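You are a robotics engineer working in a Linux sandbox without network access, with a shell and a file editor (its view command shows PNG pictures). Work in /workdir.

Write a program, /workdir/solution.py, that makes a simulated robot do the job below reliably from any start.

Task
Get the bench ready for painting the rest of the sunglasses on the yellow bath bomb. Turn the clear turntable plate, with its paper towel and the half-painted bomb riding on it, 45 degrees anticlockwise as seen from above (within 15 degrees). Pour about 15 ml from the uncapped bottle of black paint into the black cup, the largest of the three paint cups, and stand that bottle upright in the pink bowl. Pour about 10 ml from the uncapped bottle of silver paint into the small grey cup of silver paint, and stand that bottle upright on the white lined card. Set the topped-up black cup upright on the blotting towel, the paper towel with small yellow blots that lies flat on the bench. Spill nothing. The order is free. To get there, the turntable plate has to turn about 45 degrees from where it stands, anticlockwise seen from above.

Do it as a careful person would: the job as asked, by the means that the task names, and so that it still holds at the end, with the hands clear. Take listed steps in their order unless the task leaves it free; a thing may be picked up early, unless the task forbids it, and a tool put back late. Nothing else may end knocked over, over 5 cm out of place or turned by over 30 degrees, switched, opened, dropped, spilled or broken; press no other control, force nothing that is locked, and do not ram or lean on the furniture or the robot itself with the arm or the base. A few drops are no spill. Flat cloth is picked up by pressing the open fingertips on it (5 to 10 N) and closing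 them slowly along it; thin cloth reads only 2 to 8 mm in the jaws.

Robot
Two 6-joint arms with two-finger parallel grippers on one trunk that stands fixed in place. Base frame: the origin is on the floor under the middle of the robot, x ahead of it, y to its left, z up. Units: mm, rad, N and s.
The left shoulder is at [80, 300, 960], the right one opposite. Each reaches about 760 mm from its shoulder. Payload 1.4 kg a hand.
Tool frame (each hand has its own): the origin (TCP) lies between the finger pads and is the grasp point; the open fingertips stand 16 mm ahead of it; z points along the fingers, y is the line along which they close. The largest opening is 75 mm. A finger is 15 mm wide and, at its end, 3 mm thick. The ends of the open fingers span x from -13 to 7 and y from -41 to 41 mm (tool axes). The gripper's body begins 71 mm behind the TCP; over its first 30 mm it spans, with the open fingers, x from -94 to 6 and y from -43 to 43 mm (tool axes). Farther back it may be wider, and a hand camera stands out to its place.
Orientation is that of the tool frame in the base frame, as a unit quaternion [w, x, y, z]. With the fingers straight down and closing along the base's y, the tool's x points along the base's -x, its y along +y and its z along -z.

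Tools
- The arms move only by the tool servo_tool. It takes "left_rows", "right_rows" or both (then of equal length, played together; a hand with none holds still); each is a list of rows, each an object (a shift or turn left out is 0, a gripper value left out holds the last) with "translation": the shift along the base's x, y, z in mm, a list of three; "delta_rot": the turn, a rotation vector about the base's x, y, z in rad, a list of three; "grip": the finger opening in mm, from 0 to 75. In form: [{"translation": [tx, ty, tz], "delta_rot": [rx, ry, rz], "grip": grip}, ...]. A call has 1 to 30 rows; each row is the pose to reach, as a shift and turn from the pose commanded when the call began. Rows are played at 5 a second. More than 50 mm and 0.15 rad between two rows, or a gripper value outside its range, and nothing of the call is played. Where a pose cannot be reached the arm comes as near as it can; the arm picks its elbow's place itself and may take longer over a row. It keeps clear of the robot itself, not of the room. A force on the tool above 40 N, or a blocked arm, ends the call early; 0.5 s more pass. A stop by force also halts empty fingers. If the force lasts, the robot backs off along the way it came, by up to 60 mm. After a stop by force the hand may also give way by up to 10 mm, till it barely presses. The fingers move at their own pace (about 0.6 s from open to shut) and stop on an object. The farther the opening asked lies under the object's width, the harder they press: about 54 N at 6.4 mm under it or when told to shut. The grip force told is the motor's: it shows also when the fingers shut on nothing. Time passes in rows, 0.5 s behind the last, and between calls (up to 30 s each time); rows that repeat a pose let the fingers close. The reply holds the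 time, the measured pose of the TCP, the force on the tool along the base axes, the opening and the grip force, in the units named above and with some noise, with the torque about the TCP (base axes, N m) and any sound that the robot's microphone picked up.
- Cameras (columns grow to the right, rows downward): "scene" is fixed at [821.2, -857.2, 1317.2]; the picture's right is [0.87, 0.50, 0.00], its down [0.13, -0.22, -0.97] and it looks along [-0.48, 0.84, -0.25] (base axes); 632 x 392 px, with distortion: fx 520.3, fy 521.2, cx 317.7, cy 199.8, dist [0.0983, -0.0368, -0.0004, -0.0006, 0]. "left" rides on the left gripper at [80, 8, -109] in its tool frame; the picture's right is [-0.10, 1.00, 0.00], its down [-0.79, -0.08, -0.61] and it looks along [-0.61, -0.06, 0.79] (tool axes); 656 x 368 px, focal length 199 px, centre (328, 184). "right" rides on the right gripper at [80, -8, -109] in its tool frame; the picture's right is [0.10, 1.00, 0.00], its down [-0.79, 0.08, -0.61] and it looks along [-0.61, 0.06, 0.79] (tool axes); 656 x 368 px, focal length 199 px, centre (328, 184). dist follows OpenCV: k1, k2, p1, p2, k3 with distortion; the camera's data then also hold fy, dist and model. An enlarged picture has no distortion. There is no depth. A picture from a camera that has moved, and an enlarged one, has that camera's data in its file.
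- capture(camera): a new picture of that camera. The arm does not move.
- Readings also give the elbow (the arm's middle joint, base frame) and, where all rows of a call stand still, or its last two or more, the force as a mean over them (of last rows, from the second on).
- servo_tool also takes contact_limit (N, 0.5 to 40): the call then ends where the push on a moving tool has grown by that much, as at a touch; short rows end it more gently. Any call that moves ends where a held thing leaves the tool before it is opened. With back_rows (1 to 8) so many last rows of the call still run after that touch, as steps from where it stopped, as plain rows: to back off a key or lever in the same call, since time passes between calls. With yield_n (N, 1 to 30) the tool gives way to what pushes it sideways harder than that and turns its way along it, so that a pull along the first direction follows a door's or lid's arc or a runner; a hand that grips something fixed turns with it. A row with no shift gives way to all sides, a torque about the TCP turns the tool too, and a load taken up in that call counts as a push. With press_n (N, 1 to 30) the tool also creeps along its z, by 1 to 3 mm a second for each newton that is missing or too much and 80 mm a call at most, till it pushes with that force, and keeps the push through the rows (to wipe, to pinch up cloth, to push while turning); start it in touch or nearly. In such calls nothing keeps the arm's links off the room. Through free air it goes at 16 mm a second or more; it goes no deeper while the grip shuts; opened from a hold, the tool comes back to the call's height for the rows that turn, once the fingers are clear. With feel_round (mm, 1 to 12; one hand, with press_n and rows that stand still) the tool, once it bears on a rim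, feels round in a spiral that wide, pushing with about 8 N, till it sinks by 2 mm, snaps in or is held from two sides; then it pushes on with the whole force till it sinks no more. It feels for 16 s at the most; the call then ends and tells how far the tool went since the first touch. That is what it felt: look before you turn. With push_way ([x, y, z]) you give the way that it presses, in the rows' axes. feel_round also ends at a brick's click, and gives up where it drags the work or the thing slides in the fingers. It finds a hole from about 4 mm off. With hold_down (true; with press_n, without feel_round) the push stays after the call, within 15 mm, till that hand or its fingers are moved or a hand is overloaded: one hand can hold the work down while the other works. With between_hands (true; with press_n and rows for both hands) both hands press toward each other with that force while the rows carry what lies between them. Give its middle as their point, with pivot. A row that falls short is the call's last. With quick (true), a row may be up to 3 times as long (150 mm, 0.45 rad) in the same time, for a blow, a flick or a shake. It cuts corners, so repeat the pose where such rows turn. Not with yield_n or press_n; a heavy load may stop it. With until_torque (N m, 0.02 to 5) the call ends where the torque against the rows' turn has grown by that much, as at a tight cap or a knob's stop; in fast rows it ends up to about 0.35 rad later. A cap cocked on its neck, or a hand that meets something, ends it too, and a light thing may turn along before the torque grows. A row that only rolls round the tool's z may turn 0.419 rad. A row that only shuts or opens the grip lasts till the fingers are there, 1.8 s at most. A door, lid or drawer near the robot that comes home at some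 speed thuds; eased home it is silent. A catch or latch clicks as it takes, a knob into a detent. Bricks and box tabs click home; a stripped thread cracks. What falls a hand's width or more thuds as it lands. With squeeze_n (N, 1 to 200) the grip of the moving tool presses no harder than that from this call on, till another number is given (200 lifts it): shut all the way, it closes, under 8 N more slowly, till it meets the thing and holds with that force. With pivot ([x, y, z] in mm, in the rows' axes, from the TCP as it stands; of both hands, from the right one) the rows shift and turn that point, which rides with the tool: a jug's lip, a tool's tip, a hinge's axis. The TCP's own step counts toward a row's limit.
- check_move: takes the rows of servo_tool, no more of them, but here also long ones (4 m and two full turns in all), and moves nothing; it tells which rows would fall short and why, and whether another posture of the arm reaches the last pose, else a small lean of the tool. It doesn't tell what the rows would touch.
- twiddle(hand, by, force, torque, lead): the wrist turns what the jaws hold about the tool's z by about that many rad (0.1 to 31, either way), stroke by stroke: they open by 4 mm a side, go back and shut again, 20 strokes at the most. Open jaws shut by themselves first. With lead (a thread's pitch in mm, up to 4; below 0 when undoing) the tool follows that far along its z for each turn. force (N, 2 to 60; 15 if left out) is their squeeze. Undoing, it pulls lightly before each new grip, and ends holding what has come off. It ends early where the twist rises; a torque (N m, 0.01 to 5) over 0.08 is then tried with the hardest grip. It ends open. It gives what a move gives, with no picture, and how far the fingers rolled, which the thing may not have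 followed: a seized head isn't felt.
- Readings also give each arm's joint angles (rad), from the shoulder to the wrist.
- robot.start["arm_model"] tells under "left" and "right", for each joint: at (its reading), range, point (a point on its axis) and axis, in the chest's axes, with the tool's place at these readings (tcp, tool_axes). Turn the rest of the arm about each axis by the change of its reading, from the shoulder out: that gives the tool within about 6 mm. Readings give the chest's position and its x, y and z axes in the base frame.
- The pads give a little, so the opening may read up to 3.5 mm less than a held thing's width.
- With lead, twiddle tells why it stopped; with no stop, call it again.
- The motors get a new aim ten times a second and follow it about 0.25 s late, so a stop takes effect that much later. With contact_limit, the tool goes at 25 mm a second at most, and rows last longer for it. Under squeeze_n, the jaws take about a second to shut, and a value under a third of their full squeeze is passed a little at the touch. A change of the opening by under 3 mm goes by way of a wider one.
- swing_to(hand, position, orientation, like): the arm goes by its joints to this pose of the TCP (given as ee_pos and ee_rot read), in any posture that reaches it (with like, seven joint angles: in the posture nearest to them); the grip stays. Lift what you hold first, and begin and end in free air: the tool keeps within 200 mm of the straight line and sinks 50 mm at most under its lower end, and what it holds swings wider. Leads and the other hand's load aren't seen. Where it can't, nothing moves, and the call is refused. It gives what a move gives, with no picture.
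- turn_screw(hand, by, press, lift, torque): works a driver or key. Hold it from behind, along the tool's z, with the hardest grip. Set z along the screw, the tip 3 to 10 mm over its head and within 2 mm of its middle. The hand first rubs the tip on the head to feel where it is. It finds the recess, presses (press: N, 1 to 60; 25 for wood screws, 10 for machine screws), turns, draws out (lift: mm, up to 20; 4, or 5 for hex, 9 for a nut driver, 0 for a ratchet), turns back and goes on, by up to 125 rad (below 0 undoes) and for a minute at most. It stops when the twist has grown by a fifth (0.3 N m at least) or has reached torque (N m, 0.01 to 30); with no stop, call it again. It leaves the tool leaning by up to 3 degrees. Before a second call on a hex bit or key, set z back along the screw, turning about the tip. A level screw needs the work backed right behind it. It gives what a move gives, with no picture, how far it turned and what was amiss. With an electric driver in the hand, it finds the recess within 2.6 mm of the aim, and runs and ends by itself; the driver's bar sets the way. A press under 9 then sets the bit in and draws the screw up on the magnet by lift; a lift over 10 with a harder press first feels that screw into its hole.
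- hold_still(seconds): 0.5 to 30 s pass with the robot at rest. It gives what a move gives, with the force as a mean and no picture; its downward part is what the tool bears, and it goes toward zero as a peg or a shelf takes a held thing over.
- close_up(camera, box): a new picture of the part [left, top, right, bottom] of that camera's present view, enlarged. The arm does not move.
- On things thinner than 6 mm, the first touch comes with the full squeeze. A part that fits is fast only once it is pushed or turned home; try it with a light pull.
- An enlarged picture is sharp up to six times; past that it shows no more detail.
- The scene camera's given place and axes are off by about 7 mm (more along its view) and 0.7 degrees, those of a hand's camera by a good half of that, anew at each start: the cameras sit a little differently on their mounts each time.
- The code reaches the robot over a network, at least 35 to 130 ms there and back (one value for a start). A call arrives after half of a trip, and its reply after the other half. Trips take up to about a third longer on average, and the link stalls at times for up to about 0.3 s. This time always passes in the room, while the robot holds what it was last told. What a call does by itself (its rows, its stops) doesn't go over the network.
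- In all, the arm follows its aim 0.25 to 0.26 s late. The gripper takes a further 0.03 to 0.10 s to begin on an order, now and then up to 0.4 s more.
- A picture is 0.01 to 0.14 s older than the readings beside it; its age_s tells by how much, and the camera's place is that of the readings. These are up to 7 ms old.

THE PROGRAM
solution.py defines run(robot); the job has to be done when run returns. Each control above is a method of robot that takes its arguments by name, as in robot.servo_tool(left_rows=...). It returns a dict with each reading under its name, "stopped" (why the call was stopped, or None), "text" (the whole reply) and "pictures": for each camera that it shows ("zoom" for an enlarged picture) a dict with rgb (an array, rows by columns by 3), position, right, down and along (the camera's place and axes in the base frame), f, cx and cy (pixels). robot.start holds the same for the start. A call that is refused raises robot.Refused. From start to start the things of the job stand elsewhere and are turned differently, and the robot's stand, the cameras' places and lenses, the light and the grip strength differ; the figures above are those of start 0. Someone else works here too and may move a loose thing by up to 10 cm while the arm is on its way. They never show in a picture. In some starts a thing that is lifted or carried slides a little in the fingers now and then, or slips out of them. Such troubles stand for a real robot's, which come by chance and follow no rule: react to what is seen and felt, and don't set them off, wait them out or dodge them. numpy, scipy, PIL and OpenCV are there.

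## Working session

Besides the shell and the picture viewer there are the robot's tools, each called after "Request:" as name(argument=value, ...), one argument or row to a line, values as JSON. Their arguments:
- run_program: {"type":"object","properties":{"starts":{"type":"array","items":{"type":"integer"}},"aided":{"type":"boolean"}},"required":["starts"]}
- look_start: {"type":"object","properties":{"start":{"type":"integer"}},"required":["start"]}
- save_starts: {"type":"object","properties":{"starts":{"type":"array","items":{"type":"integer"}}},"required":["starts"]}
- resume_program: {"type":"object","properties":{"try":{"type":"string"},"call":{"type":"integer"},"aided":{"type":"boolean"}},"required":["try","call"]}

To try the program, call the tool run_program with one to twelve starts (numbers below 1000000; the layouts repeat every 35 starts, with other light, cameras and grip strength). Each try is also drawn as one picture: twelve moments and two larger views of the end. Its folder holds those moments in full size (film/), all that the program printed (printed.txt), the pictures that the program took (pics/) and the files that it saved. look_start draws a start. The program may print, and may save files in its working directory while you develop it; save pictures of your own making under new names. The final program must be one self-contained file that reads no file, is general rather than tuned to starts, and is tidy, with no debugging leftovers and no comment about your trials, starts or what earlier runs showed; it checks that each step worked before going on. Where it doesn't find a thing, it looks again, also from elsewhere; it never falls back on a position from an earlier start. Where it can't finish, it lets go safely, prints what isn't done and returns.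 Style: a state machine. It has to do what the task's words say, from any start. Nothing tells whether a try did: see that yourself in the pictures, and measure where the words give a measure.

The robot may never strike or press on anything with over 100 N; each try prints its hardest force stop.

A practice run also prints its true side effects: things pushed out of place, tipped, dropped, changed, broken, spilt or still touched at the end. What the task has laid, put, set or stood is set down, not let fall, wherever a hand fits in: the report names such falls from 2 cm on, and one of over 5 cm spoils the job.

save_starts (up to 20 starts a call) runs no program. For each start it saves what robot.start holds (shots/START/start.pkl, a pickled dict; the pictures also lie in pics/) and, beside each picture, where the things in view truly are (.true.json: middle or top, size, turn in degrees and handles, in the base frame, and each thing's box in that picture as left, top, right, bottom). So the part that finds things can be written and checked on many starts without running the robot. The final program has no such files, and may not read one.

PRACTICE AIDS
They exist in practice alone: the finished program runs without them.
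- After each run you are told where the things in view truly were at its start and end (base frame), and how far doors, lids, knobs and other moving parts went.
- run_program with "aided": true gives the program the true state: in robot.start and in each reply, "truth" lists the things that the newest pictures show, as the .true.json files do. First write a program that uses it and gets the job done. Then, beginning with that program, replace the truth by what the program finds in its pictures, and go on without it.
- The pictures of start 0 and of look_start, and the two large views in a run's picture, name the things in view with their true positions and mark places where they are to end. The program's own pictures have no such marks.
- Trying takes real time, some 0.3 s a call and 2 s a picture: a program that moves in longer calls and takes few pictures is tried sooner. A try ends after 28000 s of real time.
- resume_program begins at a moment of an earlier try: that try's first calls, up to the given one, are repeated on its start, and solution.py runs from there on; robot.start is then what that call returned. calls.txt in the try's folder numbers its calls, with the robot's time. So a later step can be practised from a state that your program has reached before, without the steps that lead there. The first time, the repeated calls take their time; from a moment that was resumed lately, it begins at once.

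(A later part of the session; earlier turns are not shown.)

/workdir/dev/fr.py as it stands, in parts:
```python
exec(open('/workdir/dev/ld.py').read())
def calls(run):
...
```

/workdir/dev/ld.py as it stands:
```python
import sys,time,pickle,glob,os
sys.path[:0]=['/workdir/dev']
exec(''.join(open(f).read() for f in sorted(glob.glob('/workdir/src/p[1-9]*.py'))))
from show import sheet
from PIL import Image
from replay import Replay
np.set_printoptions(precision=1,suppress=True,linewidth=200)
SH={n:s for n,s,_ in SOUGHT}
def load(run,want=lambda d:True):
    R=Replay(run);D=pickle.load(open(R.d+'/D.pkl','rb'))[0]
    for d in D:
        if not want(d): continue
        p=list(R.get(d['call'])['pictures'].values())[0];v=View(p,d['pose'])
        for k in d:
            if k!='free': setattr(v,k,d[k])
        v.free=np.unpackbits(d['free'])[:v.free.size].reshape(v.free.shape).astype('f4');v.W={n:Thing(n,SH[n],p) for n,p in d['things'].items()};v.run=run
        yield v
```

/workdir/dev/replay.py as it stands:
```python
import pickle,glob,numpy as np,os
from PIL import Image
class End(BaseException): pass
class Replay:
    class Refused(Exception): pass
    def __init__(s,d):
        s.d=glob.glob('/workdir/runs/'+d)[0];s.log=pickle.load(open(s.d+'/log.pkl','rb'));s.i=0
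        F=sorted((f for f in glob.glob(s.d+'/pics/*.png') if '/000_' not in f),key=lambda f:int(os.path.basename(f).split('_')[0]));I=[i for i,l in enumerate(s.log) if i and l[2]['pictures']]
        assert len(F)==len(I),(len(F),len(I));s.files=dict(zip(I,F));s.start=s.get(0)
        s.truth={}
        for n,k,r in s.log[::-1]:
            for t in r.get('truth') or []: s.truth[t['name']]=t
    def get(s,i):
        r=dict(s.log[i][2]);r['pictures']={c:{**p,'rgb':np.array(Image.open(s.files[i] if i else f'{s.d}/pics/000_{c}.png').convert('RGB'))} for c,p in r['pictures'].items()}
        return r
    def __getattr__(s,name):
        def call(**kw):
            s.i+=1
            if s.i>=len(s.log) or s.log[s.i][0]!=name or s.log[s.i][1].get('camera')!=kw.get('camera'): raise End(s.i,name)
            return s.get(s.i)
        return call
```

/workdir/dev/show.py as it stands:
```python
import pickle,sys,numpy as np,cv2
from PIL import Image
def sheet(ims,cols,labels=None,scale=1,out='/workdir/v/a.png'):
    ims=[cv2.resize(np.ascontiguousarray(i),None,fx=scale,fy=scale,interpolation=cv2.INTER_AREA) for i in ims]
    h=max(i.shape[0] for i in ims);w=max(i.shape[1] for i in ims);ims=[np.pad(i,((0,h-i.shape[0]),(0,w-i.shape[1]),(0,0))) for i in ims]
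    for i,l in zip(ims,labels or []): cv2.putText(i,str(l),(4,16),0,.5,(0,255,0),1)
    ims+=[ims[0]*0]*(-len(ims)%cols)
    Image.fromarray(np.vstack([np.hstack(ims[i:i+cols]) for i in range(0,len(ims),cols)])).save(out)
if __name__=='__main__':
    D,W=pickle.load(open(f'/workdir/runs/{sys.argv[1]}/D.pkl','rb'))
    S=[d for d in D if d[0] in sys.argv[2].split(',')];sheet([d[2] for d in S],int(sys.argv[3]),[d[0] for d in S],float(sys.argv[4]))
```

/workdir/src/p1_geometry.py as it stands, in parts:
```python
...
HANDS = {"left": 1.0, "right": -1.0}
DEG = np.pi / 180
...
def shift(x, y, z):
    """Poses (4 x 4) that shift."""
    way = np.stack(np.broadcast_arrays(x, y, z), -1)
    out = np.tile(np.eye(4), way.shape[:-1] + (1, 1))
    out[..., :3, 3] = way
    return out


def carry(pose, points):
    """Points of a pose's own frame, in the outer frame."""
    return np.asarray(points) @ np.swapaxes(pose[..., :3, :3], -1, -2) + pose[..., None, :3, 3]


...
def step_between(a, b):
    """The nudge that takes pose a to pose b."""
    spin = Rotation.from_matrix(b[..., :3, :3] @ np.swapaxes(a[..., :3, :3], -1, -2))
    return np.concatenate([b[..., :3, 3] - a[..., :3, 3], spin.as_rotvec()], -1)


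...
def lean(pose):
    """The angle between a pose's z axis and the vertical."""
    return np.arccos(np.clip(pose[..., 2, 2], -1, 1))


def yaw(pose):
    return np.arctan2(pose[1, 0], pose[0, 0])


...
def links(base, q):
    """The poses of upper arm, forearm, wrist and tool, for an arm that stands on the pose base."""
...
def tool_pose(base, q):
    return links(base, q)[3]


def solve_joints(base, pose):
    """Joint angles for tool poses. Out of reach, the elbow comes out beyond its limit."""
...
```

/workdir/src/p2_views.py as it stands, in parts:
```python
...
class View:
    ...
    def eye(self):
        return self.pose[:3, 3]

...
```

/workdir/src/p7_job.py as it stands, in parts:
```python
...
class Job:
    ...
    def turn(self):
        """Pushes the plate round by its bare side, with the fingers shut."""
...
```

View /workdir/v/a.png

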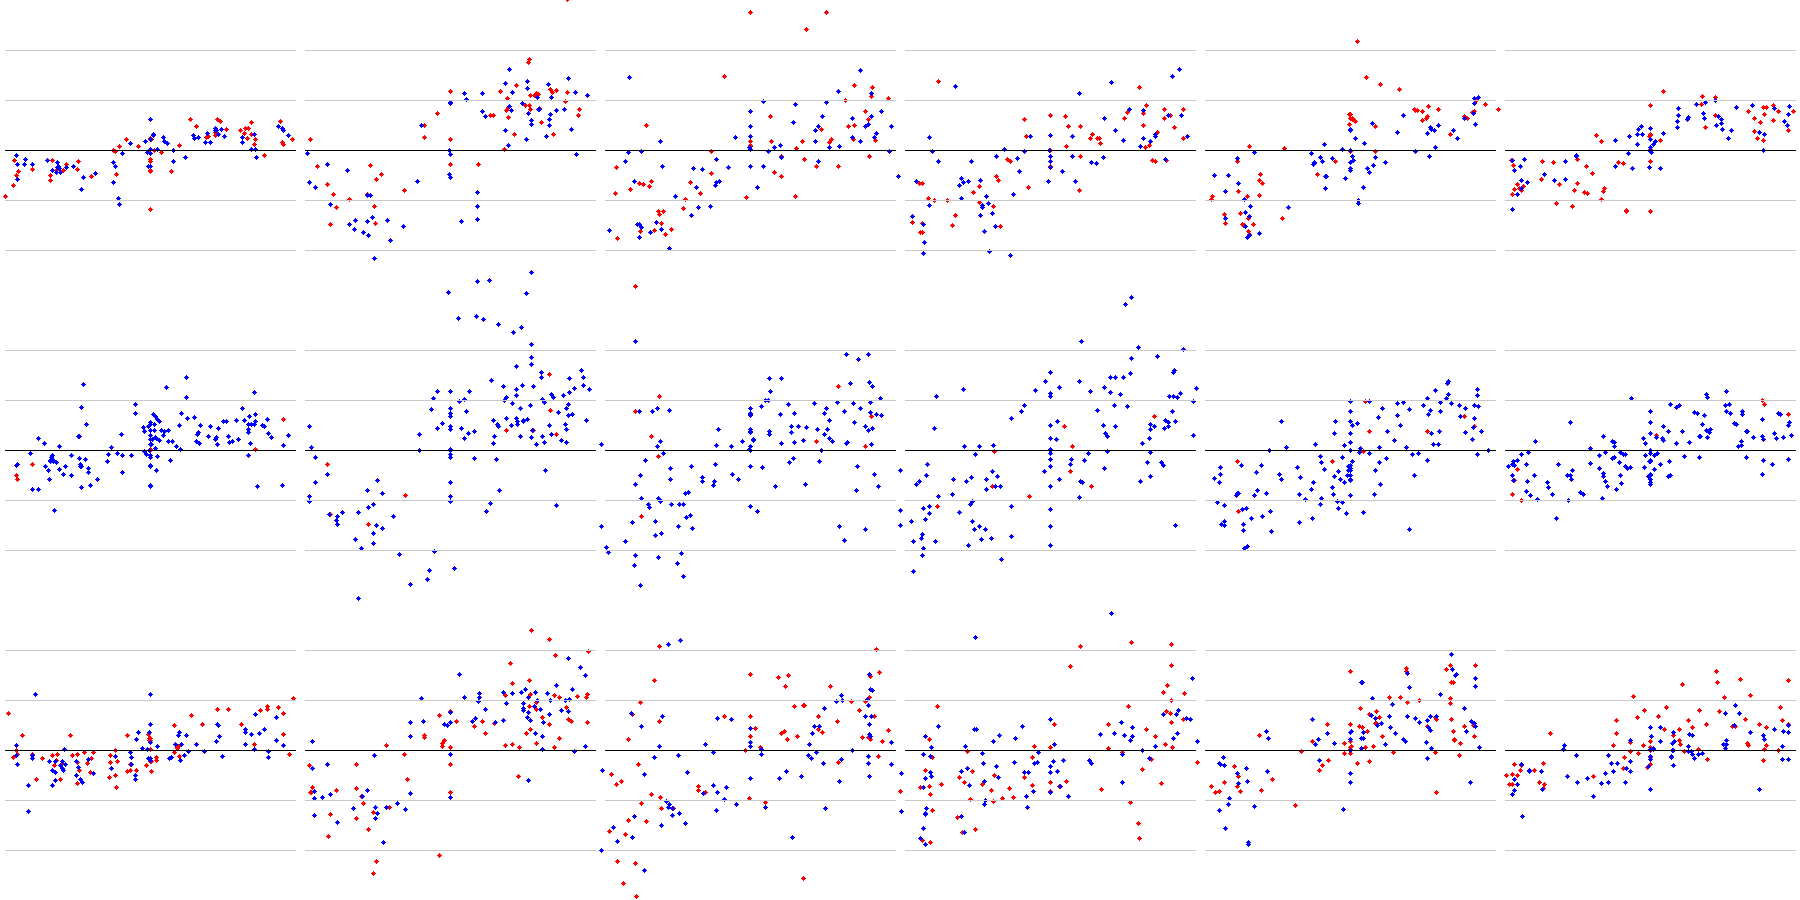

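```bash
cd /workdir && cat > dev/fr2.py <<'E'
import sys;sys.path[:0]=['/workdir/dev']
from fr import *
def grav(B,q):
    up,fo,wr,to=links(B,q);pts=[(carry(up,[[0,0,130]])[...,0,:],1.3),(carry(fo,[[120,0,55]])[...,0,:],1.0),(carry(wr,[[30,0,20]])[...,0,:],.8),(carry(to,[[-44,0,-90]])[...,0,:],.9)]
    return sum(p[...,2]*m for p,m in pts)*9.81e-3
def tau(B,q): return np.stack([(grav(B,q+1e-4*e)-grav(B,q))/1e-4 for e in np.eye(6)],-1)
for run,h in (('009_start0','right'),('009_start0','left'),('009_start1','right'),('009_start10','left'),('009_start10','right')):
    B=shift(60,300*HANDS[h],960);C=[c for c in calls(run) if c[1]==h and not 43<c[0]<56 and (run!='009_start1' or (c[0]<217 and not 70<c[0]<85))]
    print(np.abs([tool_pose(B,c[4])[:3,3]-c[5][h+'_ee_pos'] for c in C]).max(0))
    Q=np.array([np.r_[np.repeat(c[2][:1],31-len(c[2]),0),c[2]] for c in C]);A=tool_pose(B,Q);q0=np.array([c[3] for c in C]);q1=np.array([c[4] for c in C]);T=tau(B,Q)
    def pred(x):
        a=A.copy();a[...,:3,:3]=Rotation.from_rotvec(x[3:6]/1e3).as_matrix()@A[...,:3,:3];a[...,:3,3]+=x[:3];q=solve_joints(B,a)
        d=(x[6:12]+np.abs(T)*np.r_[0,x[12:15],0,0])/1e3;q=q-T*np.r_[0,x[15:19],0]/1e3;p=q0
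        for k in range(31): p=np.clip(p,q[:,k]-d[:,k],q[:,k]+d[:,k])
        return p
    for n in (12,19):
        f=least_squares(lambda x:(pred(np.r_[x,np.zeros(19-n)])-q1).ravel()*1e3,np.r_[np.zeros(6),np.full(6,7.),np.zeros(n-12)],loss='soft_l1');x=np.r_[f.x,np.zeros(19-n)]
        e=step_between(tool_pose(B,pred(x)),tool_pose(B,q1));e0=step_between(A[:,-1],tool_pose(B,q1))
        print(run,h,len(C),f.x,'| res',f.fun.reshape(-1,6).std(0),'mm',e[:,:3].std(0),'was',e0[:,:3].std(0))
E
OMP_NUM_THREADS=1 python3 dev/fr2.py
```

```text
[0.6 0.7 0.9]
009_start0 right 56 [-0.7 -0.1 -0.3  0.7  2.8  0.2  3.   8.2  6.3  5.3  6.6  5.4] | res [1.9 4.1 4.9 5.  4.3 2.2] mm [1.  0.7 2.3] was [1.5 1.1 5.1]
009_start0 right 56 [ -0.5  -0.1   1.    0.5  -0.6  -0.9   3.1   2.  -25.6   3.1   5.5   4.9   0.8   5.4   2.6   0.3   0.9  -1.1  16.6] | res [1.9 3.2 4.  5.1 3.9 2.3] mm [0.9 0.6 1.6] was [1.5 1.1 5.1]
[0.5 0.7 0.8]
009_start0 left 59 [-0.9  0.6 -0.5  2.8  2.6  1.1 -0.   9.7  6.7  6.1  9.9  7.2] | res [ 4.1 11.3  7.  17.2  4.7  2.8] mm [5.5 2.1 7.1] was [5.9 2.2 8.6]
009_start0 left 59 [-1.1  0.6  0.3  1.4 -0.7  0.6  4.4  4.8  6.2  6.2  9.5  7.2  0.7  0.   0.5  0.6 -0.4  2.8  5.9] | res [ 2.6 10.8  7.2 16.9  4.3  2.8] mm [5.5 1.7 7.1] was [5.9 2.2 8.6]
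[0.6 0.7 1. ]
009_start1 right 82 [-0.8  0.2 -0.5  1.2  4.1  0.7  4.2  9.4  7.8  8.9  7.8  4.5] | res [3.  5.  6.4 6.6 4.8 3.5] mm [1.3 1.1 2.8] was [2.  1.4 5.2]
009_start1 right 82 [ -0.6   0.1   1.    0.8   2.1   0.1   4.2   4.1 -16.2   2.3   7.4   4.3   0.9   3.7   6.    0.4   0.9  -3.7  15.9] | res [3.  3.9 5.8 7.  4.2 3.3] mm [1.1 1.1 2.1] was [2.  1.4 5.2]
[0.6 0.7 1.2]
009_start10 left 61 [-0.7 -0.7 -0.7 -0.2  3.1 -0.4  3.6  9.5  7.1  5.5  5.9  5.4] | res [2.5 4.8 9.8 7.2 4.  3.2] mm [1.  1.  2.4] was [1.8 1.5 4.2]
009_start10 left 61 [-0.9 -0.7 -0.7 -0.5  4.2 -0.4  3.6  5.  23.6 -2.1  5.6  5.5  0.6 -2.6  6.7  0.2  0.1 -1.9  4.8] | res [2.5 4.6 9.7 6.5 3.8 3.2] mm [1.1 1.  2.4] was [1.8 1.5 4.2]
[0.7 0.8 1.2]
009_start10 right 76 [-0.4 -0.5 -0.6 -1.6  2.4  0.3  2.9  9.7  6.9  3.9  6.5  3.7] | res [3.  4.  7.2 5.1 5.2 3. ] mm [1.  1.  2.2] was [1.5 1.3 4.4]
009_start10 right 76 [  0.4  -0.1   1.1   0.7  -5.4   0.3   2.8   8.3 -29.3  -0.5   5.5   3.6   0.2   5.8   5.1   0.4   0.4   3.6  21.8] | res [3.  3.9 6.4 5.1 4.  3. ] mm [1.1 0.9 2. ] was [1.5 1.3 4.4]
```

```bash
cd /workdir && cat > dev/fr3.py <<'E'
import sys;sys.path[:0]=['/workdir/dev']
from fr import *
f=lambda a:''.join('%5d'%round(x*1e3) for x in a)
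for i,h,Q,q0,q1,r in calls('009_start0'):
    if 38<i<57 or 66<i<103: print('%3d %2d'%(i,len(Q)-1),'daim',f(Q[-1]-Q[0]),' dq',f(q1-q0),' lead',f(Q[-1]-q1),r[h+'_wrist_force'])
E
OMP_NUM_THREADS=1 python3 dev/fr3.py; cat > dev/sh.py <<'E'
exec(open('/workdir/dev/ld.py').read())
ims=[];lab=[]
for a in sys.argv[3:]:
    run,cs=a.split(':');R=Replay(run)
    for c in cs.split(','): ims.append(list(R.get(int(c))['pictures'].values())[0]['rgb']);lab.append(run[4:]+' '+c)
sheet(ims,int(sys.argv[1]),lab,float(sys.argv[2]))
E
python3 dev/sh.py 3 .8 009_start0:39,41,45,50,57,58 009_start1:46,51,59
```

```text
 40  7 daim     1   25  114 -146   -5   -2  dq     0   23  127 -157   -4   -2  lead     0   12    2    0   -2   -4 [0.8, 0.4, 1.5]
 42  2 daim     0   11    3   -3    4   -4  dq    -2    7    4   -2    4   -4  lead     2   16    1   -2   -2   -3 [-0.6, 0.3, 1.8]
 43  2 daim     2    9    6  -13    0    0  dq     2   12   -2   -5    0    0  lead     1   13    9   -9   -2   -3 [-6.7, -3.8, 1.9]
 44 11 daim   -32 -121  234 -120   28   18  dq   -23  -94  227 -142   26    7  lead    -8  -14   16   13    0    7 [5.2, 5.0, 0.2]
 46  2 daim    -9  -26   14   12    2    9  dq   -12  -23   26   11    5    7  lead    -5  -17    4   13   -3    9 [5.9, 3.5, -2.1]
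 47  2 daim     2   -6  -10    3   -2    3  dq     0   -8   -2    5    0    4  lead    -2  -15   -4   11   -5    8 [2.7, 1.9, -1.9]
 48  2 daim     2    1   -8   -2   -2   -1  dq     0    0    0    7    0    3  lead     0  -14  -11    3   -8    5 [3.0, 2.9, -1.4]
 49  9 daim   -49  -72  136  -73   43   25  dq   -46  -70  122  -65   37   25  lead    -3  -17    3   -6   -1    5 [5.0, 2.5, -0.5]
 51  2 daim    -4    3    0  -14   -1   -1  dq    -1    0    2   -3   -2    0  lead    -7  -14    1  -16    0    4 [3.5, 1.6, -0.6]
 52  2 daim    -3    3   -2  -11    1   -1  dq     0    0    2   -7    0    0  lead   -10  -11   -3  -20    1    3 [-0.3, 1.8, -1.7]
 53  2 daim    -3    3   -4   -5    1   -1  dq    -2    0    0   -4   10    1  lead   -11   -9   -7  -21   -8    1 [0.7, 1.2, -0.3]
 54  8 daim   -60  -26   50  -33   53   28  dq   -67  -16   33  -41   41   23  lead    -4  -18    9  -13    5    6 [6.5, 2.5, -1.0]
 55  8 daim    30  -72  -84  171  -19   -6  dq    27  -75  -59  143  -13    0  lead     0  -15  -15   15   -1    0 [-0.9, 0.0, -2.6]
 56 19 daim    93 -307 -334 1081  116 1213  dq    90 -316 -332 1080  110 1204  lead     3   -6  -17   16    5    9 [1.7, 0.5, -0.5]
 67  7 daim   -54  123   48 -198   41   41  dq   -47  119   40 -185   35   31  lead    -2    8   12  -19    1    9 [-0.4, 0.6, 1.5]
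 70  2 daim   -14   11    1  -15    8   13  dq   -11   10    3  -22    2   12  lead    -5    9   10  -11    7   10 [-0.2, 0.4, 1.9]
 71  2 daim    -4    1   -1    5    7    3  dq    -7    0    6   -4   10    7  lead    -3   10    3   -2    4    6 [-1.1, 0.2, 1.7]
 72  2 daim     2    1   -7    9   -2   -4  dq     2    0    0    0    0    0  lead    -2   11   -4    6    1    2 [-1.7, -0.5, 0.0]
 73  7 daim   -50  146    6 -165   38   30  dq   -49  143    5 -161   35   30  lead    -3   14   -3    3    4    2 [-0.3, -0.4, 1.7]
 76  3 daim     0    0    0    0    0    0  dq     0    5    0    6    0   -2  lead    -3    9   -3   -3    4    4 [0.3, 0.9, 1.6]
 80  6 daim     0  -24  -37   61    0    0  dq     0   -1  -25   56    0    0  lead    -3  -13  -16    2    4    4 [-0.2, 0.1, -3.8]
 83 18 daim  -145  354-1057 1013  761  668  dq  -145  329-1057 1012  758  664  lead    -3   11  -16    3    7    8 [-3.8, -1.5, -2.9]
 86 16 daim   234   56  173  -81  -77  688  dq   227   65  152  -63  -67  692  lead     3    3    5  -15   -3    4 [1.0, 0.6, 1.7]
 89  2 daim     6    4    2  -12   -3    4  dq     7    0    7  -16   -3    2  lead     2    7    0  -11   -2    6 [2.2, 1.8, 2.3]
 90 13 daim   149   97   23  -12 -526   84  dq   149   96   21  -12 -515   86  lead     2    8    2  -11  -14    4 [3.0, 1.4, 1.6]
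 93  2 daim     1    3   -4    6  -12    3  dq     1    0    0   -2  -14    0  lead     3   11   -2   -3  -12    7 [0.6, 0.2, 0.7]
 94  2 daim     0    3   -4    8    1    3  dq     0    7    1    7    0    5  lead     3    8   -6   -1  -11    5 [-2.4, -2.4, -0.6]
 95  2 daim     0   -3   -5    2    1   -2  dq     0    0    0    2    0    0  lead     3    5  -11   -1  -10    3 [-3.1, -3.4, -1.8]
 96  9 daim    36   41   12  -17 -133   13  dq    35   44   -5   -3 -128    7  lead     4    2    6  -15  -15    9 [-3.2, -4.0, -2.3]
100  9 daim    28   35  -36   34 -111    9  dq    28   28  -21   17 -109   12  lead     4    9   -9    2  -17    6 [-4.1, -4.6, -1.4]
```

View /workdir/v/a.png

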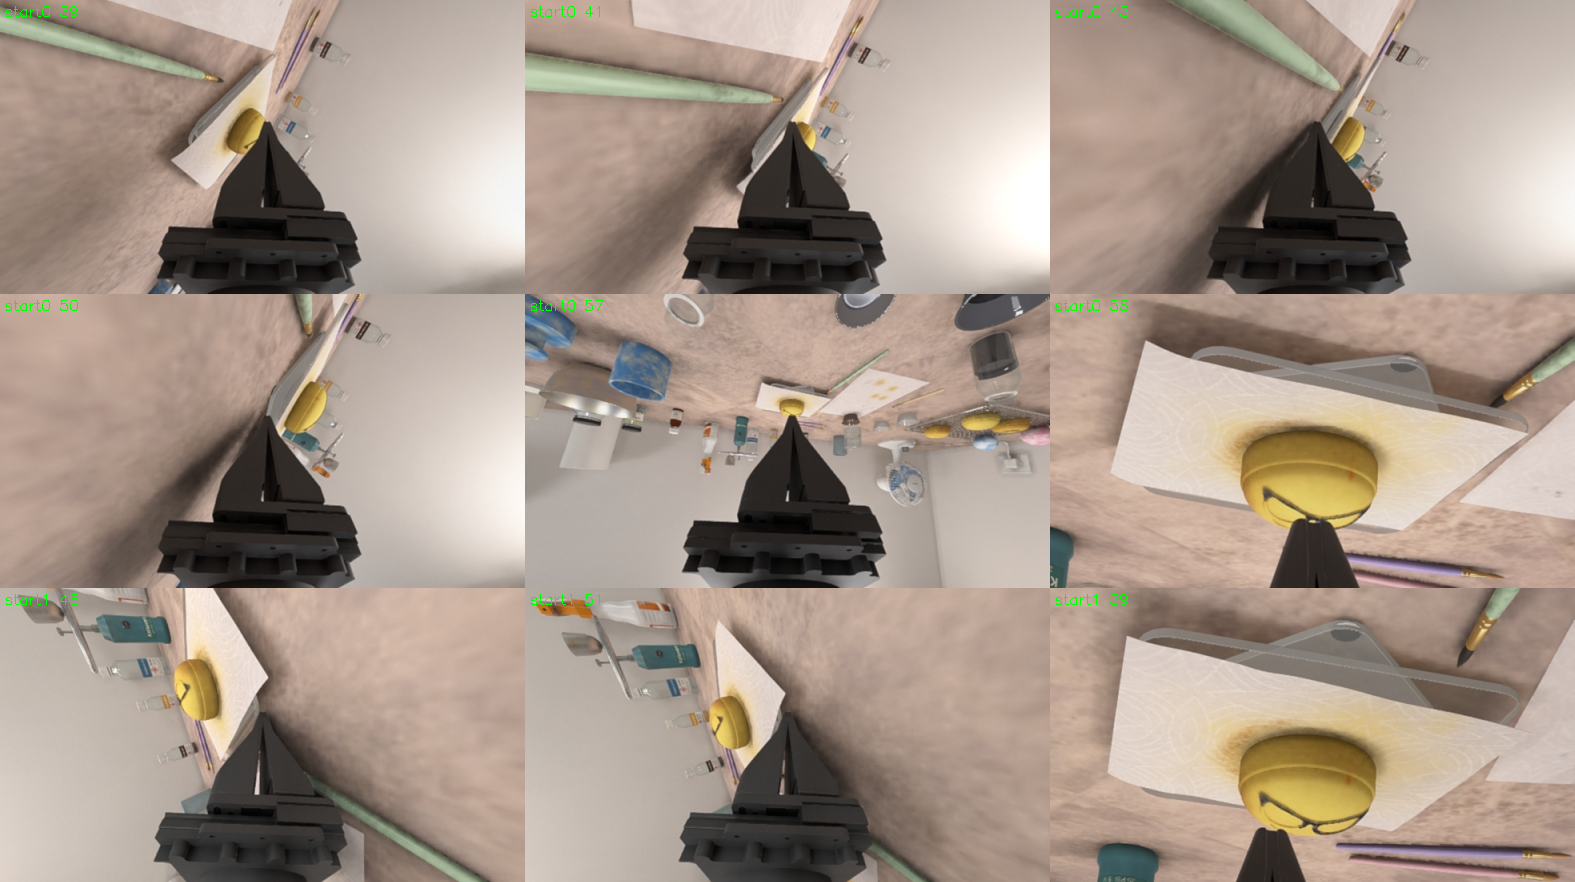

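```bash
cd /workdir && cat > dev/pt.py <<'E'
exec(open('/workdir/dev/ld.py').read())
for run in sys.argv[1:]:
    L=pickle.load(open(f'runs/{run}/log.pkl','rb'));D={d['call']:d for d in pickle.load(open(f'runs/{run}/D.pkl','rb'))[0]};print(run);P0=None
    for i,(n,k,r) in enumerate(L[:60]):
        if i not in D or i<36: continue
        T={t['name']:t for t in r.get('truth') or []};d=D[i];p=T.get('turntable plate');w=T.get('sprayed paper towel');b=T.get('half-painted bath bomb')
        if P0 is None: P0=d['things']['turntable'];print('  survey',P0[:2,3],yaw(P0)/DEG)
        if not p: continue
        F=np.linalg.inv(shift(*p['pivot'][:2],900)@turn('z',(31+p['now'])*DEG));t=np.linalg.inv(P0@turn('z',p['now']*DEG))@d['tool']
        print(' ',i,p['now'],p['pivot'],w and carry(F,w['own_corners']).round().astype(int).tolist(),b and carry(F,[b['centre']])[0],'tip',carry(t,[[1,0,14]])[0],'z',t[:3,2].round(2).tolist(),'x',t[:3,0].round(2).tolist())
E
python3 dev/pt.py 009_start0 009_start1 009_start10 | sed 's/, /,/g'; python3 - <<'E'
import pickle
L=pickle.load(open('/workdir/runs/009_start0/log.pkl','rb'));T={}
for n,k,r in L[:36]:
    for t in r.get('truth') or []: T.setdefault(t['name'],t)
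for n,t in T.items():
    if abs(t['centre'][0]-760)<190 and abs(t['centre'][1]-20)<260: print(n,t['centre'],t.get('size'),t.get('yaw'),t.get('foot_top_z'))
E
```

```text
009_start0
  survey [772.1 -24.4] 32.72158079800044
  36 0.0 [772.0,-29.0,918.0] None None tip [-579.9   47.4  211. ] z [0.45,-0.27,-0.85] x [-0.71,0.47,-0.53]
  39 0.0 [772.0,-29.0,918.0] [[-99,69,15],[-95,-68,15],[79,-64,18],[75,74,19]] [-4.6  3.9 36. ] tip [-34.2  90.7  69.1] z [0.78,-0.44,-0.43] x [0.38,0.9,-0.23]
  41 0.0 [772.0,-29.0,918.0] [[-99,69,15],[-95,-68,15],[79,-64,18],[75,74,19]] [-4.6  3.9 36. ] tip [-35.1  88.9  27.2] z [0.78,-0.45,-0.43] x [0.39,0.89,-0.23]
  45 11.7 [772.0,-29.0,918.0] [[-98,70,13],[-95,-68,14],[78,-64,18],[76,73,19]] [-4.4  4.1 36. ] tip [-40.7  89.3   4.6] z [0.68,-0.59,-0.44] x [0.56,0.8,-0.23]
  50 30.8 [772.0,-29.0,918.0] [[-97,69,14],[-95,-68,14],[78,-64,18],[75,73,19]] [-4.1  3.5 36. ] tip [-44.9  88.3  12.3] z [0.44,-0.78,-0.45] x [0.78,0.58,-0.24]
  57 54.1 [773.0,-29.0,918.0] [[-97,70,15],[-96,-67,14],[78,-65,18],[76,72,19]] [-4.2  2.6 36. ] tip [-82.6 268.8 165.7] z [0.13,-0.63,-0.77] x [-0.16,0.75,-0.64]
  58 54.1 [773.0,-29.0,918.0] [[-97,70,15],[-96,-67,14],[78,-65,18],[76,72,19]] [-4.2  2.6 36. ] tip [-82.6 268.8 165.7] z [0.13,-0.63,-0.77] x [-0.16,0.75,-0.64]
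009_start1
  survey [ 756.4 -452.1] 30.844167398244416
  36 0.0 [772.0,-429.0,918.0] None None tip [-366.9  385.4  200.8] z [0.38,-0.24,-0.89] x [-0.77,0.45,-0.45]
  39 0.0 [772.0,-429.0,918.0] [[-99,69,15],[-95,-68,15],[79,-64,18],[75,74,19]] [-4.6  3.9 36. ] tip [-41.3  91.6  67.6] z [0.4,-0.69,-0.6] x [-0.87,-0.5,-0.01]
  41 0.0 [772.0,-429.0,918.0] [[-99,69,15],[-95,-68,15],[79,-64,18],[75,74,19]] [-4.6  3.9 36. ] tip [-36.1  90.2  28.7] z [0.41,-0.7,-0.58] x [-0.86,-0.5,-0.01]
  46 1.4 [772.0,-429.0,918.0] [[-98,69,15],[-95,-68,15],[78,-64,18],[75,73,19]] [-4.5  4.1 36. ] tip [-53.   79.2   5.7] z [0.4,-0.7,-0.59] x [-0.87,-0.49,-0.01]
  51 20.2 [772.0,-429.0,918.0] [[-92,78,16],[-100,-60,14],[73,-70,18],[81,67,19]] [-4.5  4.  36. ] tip [-62.5  78.6   8. ] z [0.11,-0.79,-0.6] x [-0.99,-0.15,0.01]
  58 45.5 [774.0,-428.0,918.0] [[-81,75,18],[-96,-61,14],[75,-82,18],[92,54,19]] [ 5.8 -6.8 36. ] tip [-30.2 178.2 131.4] z [0.03,-0.65,-0.76] x [-0.06,0.76,-0.65]
  59 45.5 [774.0,-428.0,918.0] [[-81,75,18],[-96,-61,14],[75,-82,18],[92,54,19]] [ 5.8 -6.8 36. ] tip [-30.2 178.2 131.4] z [0.03,-0.65,-0.76] x [-0.06,0.76,-0.65]
009_start10
  survey [825.2  21.5] 32.46549562957179
  36 0.0 [822.0,21.0,918.0] None None tip [-650.7   30.5  211.5] z [0.44,-0.28,-0.85] x [-0.72,0.46,-0.52]
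  39 0.0 [822.0,21.0,918.0] [[-99,69,15],[-95,-68,15],[79,-64,18],[75,74,19]] [-4.6  3.9 36. ] tip [-33.2  88.7  66.1] z [0.72,-0.56,-0.4] x [-0.67,-0.7,-0.24]
  41 0.0 [822.0,21.0,918.0] [[-99,69,15],[-95,-68,15],[79,-64,18],[75,74,19]] [-4.6  3.9 36. ] tip [-34.2  90.2  29.5] z [0.72,-0.56,-0.4] x [-0.67,-0.7,-0.24]
  45 5.3 [822.0,21.0,918.0] [[-98,69,15],[-95,-68,15],[78,-64,18],[75,74,19]] [-4.8  3.6 36. ] tip [-49.9  78.8   5.7] z [0.68,-0.61,-0.4] x [-0.72,-0.65,-0.24]
  50 21.7 [822.0,21.0,918.0] [[-94,74,15],[-98,-62,14],[75,-69,18],[79,69,19]] [-3.8  3.4 36. ] tip [-63.4  82.3  11.6] z [0.45,-0.78,-0.43] x [-0.89,-0.38,-0.25]
  57 70.2 [828.0,21.0,918.0] [[-94,74,16],[-98,-63,14],[75,-68,18],[79,69,19]] [-4.3  3.9 36. ] tip [ 93.1 297.1 133.7] z [-0.56,-0.3,-0.77] x [0.68,0.37,-0.63]
  58 70.2 [828.0,21.0,918.0] [[-94,74,16],[-98,-63,14],[75,-68,18],[79,69,19]] [-4.3  3.9 36. ] tip [ 93.1 297.1 133.7] z [-0.56,-0.3,-0.77] x [0.68,0.37,-0.63]
turntable plate [772.0, -29.0, 916.0] None None None
blotting paper towel [719.0, 149.0, 900.0] None None None
stirring stick [670.0, 265.0, 901.0] [114.0, 10.0, 2.0] -12.0 [900.0, 902.0]
mint green paintbrush [637.0, 55.0, 904.0] [166.0, 7.0, 7.0] -12.0 [899.0, 909.0]
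half-painted bath bomb [766.0, -28.0, 936.0] [68.0, 68.0, 34.0] -90.0 [919.0, 953.0]
brown paint cup [822.0, 183.0, 914.0] [54.0, 53.0, 27.0] -90.0 [900.0, 929.0]
```

```bash
cd /workdir && cat > dev/sl.py <<'E'
exec(open('/workdir/dev/ld.py').read())
TN={'black cup':'black paint cup','black bottle':'black paint bottle','silver bottle':'silver paint bottle'}
for run in sys.argv[1:]:
    L=pickle.load(open(f'runs/{run}/log.pkl','rb'));D=pickle.load(open(f'runs/{run}/D.pkl','rb'))[0];h=None;print('\n',run,end='')
    for d in D:
        if d['tag']!='view': continue
        if not d['held']: h=None
        if not d['load']: continue
        t={t['name']:t for t in L[d['call']][2]['truth']}.get(TN[d['load']])
        if not t: continue
        new=h is None
        if new: h=d['hold'];print('\n ',d['load'],end=': ')
        p=d['tool']@h;c=carry(p,[[0,0,SH[d['load']].height/2]])[0]
        if new: g=t['centre']-c
        e=(t['centre']-c-g)@p[:3,:3];print('%d:%d,%d,%d'%(d['call'],round(e[0]),round(e[2]),round(t['tilt']-lean(p)/DEG)),end=' ')
E
python3 dev/sl.py 009_start0 009_start1 009_start10; echo; grep -h "edges held" runs/009_start1/trace.txt runs/009_start10/trace.txt | sed 's/  */ /g;s/edges held//' | cut -d' ' -f1,3- | tr '\n' ';'; echo; grep -h "level" runs/009*/trace.txt | sed 's/  */ /g' | cut -d' ' -f1,4- | tr '\n' ';'; python3 dev/sh.py 3 .8 009_start0:79,88,113,178,187,191,85,184,127 
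```

```text
 009_start0
  silver bottle: 78:0,0,0 81:0,1,0 84:-1,0,0 87:-3,-1,0 91:-3,-3,0 99:-3,-2,0 102:-2,-2,0 105:-2,0,0 108:-4,-1,0 112:-3,-3,0 120:-2,-3,0 123:-1,-2,0 126:-1,1,0 129:0,1,1 134:1,1,0 137:1,1,0 
  black bottle: 177:0,0,0 180:0,0,-1 183:-2,0,0 186:-2,0,0 190:-2,-1,0 197:-1,0,0 202:-2,-1,0 205:-2,-1,0 208:-2,-2,0 213:-2,0,1 220:-2,0,0 224:-2,0,0 234:-1,0,0 237:-1,1,0 
 009_start1
  silver bottle: 109:0,0,0 112:0,0,0 116:-6,-4,0 119:-3,-3,0 123:-2,-3,0 130:-2,-3,0 133:-2,-2,0 136:-6,-5,0 139:-3,-2,1 143:-3,-2,0 150:-2,-2,0 153:-2,-2,0 156:-6,-5,0 159:5,2,0 164:1,-1,0 167:0,-1,0 
  black bottle: 212:0,0,1 215:0,0,0 
  black bottle: 241:0,0,0 244:0,0,0 248:3,5,-1 250:6,4,0 253:-2,-1,0 257:-1,0,0 265:-1,1,-1 268:-1,1,0 279:0,1,0 282:0,0,0 
 009_start10
  silver bottle: 103:0,0,0 106:1,-1,1 109:-1,-1,0 112:-4,-2,0 115:-3,-3,0 122:-2,-3,0 125:-1,-3,0 128:2,0,1 131:2,2,0 134:0,-2,0 137:2,0,0 140:1,3,0 146:0,4,0 154:-1,5,1 157:-1,4,0 160:1,0,0 163:2,3,1 168:0,5,1 176:-1,5,0 179:-2,5,0 182:1,1,0 185:1,0,0 190:-1,-1,0 193:-2,-1,0 
  black bottle: 226:0,0,0 229:0,0,0 232:1,0,0 235:0,-1,0 238:-1,-2,0 241:1,0,0 244:0,0,0 249:0,0,0 256:0,0,1 260:0,1,0 271:0,0,0 274:0,0,0 
110  [-1.8 0.6 -0.5 0.4 -0.2 0. ] 0.80;113  [ 1.2 0.6 0.3 0.4 -2.3 0. ] 0.78;120  [ 3.2 -0.7 1.2 -0.7 -1.9 -0. ] 0.74;124  [ 0. -0.7 0.1 -0.9 -0.6 -0. ] 0.57;140  [ 3. -0.8 1.2 -0.8 -1.8 -0. ] 0.74;144  [-0.1 -0.9 0.2 -1.1 -0.2 -0. ] 0.59;165  [ 2.6 0. 1.4 -0.5 -1.8 -0. ] 0.78;168  [ 2.7 -0.2 1.3 -0.4 -2. -0. ] 0.77;213  [ 1. 0.3 0.3 -0.4 -3.2 -0. ] 0.82;216  [ 0.1 0.1 -0.1 0.1 -0.4 0. ] 0.83;242  [ 7.2 1.4 0.9 0.8 -7.9 0.1] 0.79;245  [-1.3 0.5 -0.7 0.6 -0.7 0. ] 0.83;254  [-0.4 -0. 0.6 -0.1 1.4 0. ] 0.79;258  [ 16.8 2. 4.1 1.4 -15.5 0.2] 0.67;280  [-18.4 -0.9 -0. -0.2 14.2 0. ] 0.64;283  [-0.3 -0.1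 0.1 -0.2 0.5 0. ] 0.69;104  [-1.5 1.1 0.1 0.6 0.4 -0. ] 0.78;107  [-1.5 1.1 -0. 0.6 0.1 -0. ] 0.79;113  [ 1. 0.6 0.3 0.2 -2.5 0. ] 0.70;116  [-3.2 0.2 -1.6 0. -1.7 0. ] 0.60;141  [ 5.6 -0.6 2.6 -0.6 -0.1 -0. ] 0.74;147  [-1.3 0.6 -1.2 0.4 -1.1 0. ] 0.69;164  [-0.4 0.1 0. 0. 0.4 -0. ] 0.75;169  [-3.1 0.6 -0.9 0.3 1.8 -0. ] 0.67;191  [ 0.6 0.4 -0.1 0.3 -0.3 0. ] 0.74;194  [ 0.9 0.4 -0.1 0.6 -0.3 0. ] 0.73;227  [-0.9 -0.5 -0.5 -0.1 -0.3 -0. ] 0.87;230  [-1.3 -0.5 0.4 -0.2 1.3 0. ] 0.87;245  [10.5 0.5 1.4 0.5 -8.1 0. ] 0.84;250  [ 15.6 -2.6 3.7 -1.2 -13.1 -0.1] 0.71;272  [ 5.5 -0.3 -0.4 -0.5 -1.6 -0. ] 0.69;275  [ 2.5 -1.6 -0.1 -1.3 0.2 0. ] 0.72;
85 9.40 0.54 ml 10.28;106 11.70 0.53 ml 13.37;127 22.70 0.49 ml 31.67;184 8.60 0.86 ml 13.00;206 14.50 0.82 ml 23.95;117 7.70 0.77 ml 8.15;137 9.40 0.76 ml 10.28;157 15.30 0.74 ml 18.70;251 10.70 0.78 ml 16.69;110 9.50 0.56 ml 10.41;129 12.40 0.65 ml 14.36;138 12.30 0.66 ml 14.22;161 14.00 0.65 ml 16.70;183 16.10 0.65 ml 19.96;233 10.50 0.83 ml 16.33;242 10.30 0.83 ml 15.97;
```

View /workdir/v/a.png

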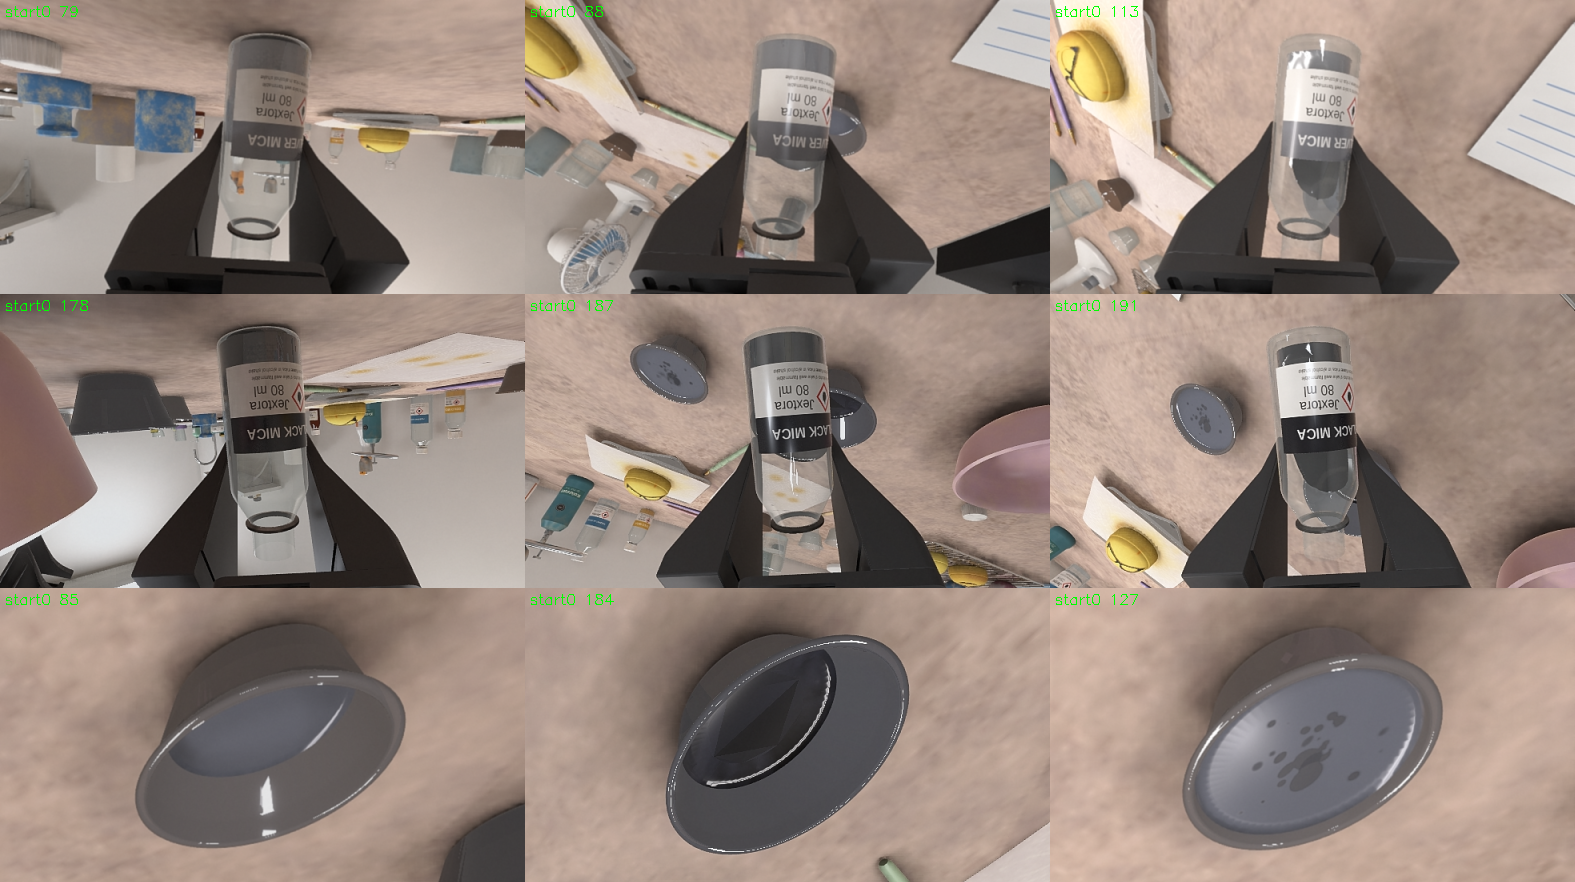

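```bash
cd /workdir; ls; ls src dev runs; wc -l src/*.py; cat build.sh
```

```text
build.sh
dev
pics
runs
shots
solution.py
src
src_old
start0
v
dev:
G.pkl
V0.pkl
b1.py
b2.py
cal.pkl
ed.py
ex1.py
ex2.py
ex3.py
ex4.py
ex5.py
f1.py
f2.py
f3.py
fr.py
fr2.py
fr3.py
g1.py
g2.py
g3.py
g4.py
h1.py
kin.py
kin0.py
ld.py
o1.py
o2.py
o3.py
pl1.py
pl2.py
pl3.py
pl4.py
pt.py
rec.py
reg.py
replay.py
s1.py
sh.py
show.py
sl.py
sv1.pkl
sv10.pkl
sv21.pkl
sv28.pkl
sv4.pkl
sv8.pkl
tips.py
tools_truth.py
trace.py
u1.py
u2.py
u3.py

runs:
003_start0
004_start0
005_start1
005_start10
005_start21
005_start28
005_start4
005_start8
006_start0
007_start17
007_start18
007_start2
008_start0
008_start1
008_start10
009_start0
009_start1
009_start10

src:
p1_geometry.py
p2_views.py
p3_find.py
p4_plan.py
p5_arm.py
p6_eyes.py
p7_job.py
  217 src/p1_geometry.py
  228 src/p2_views.py
  316 src/p3_find.py
  230 src/p4_plan.py
  214 src/p5_arm.py
  190 src/p6_eyes.py
  301 src/p7_job.py
 1696 total
#!/bin/bash
# ./build.sh [extra dev files...]  -> solution.py ; no args = final build
cd /workdir; cat src/p[1-9]*.py "$@" > solution.py; python3 -m py_compile solution.py && wc -l solution.py; rm -rf __pycache__
```

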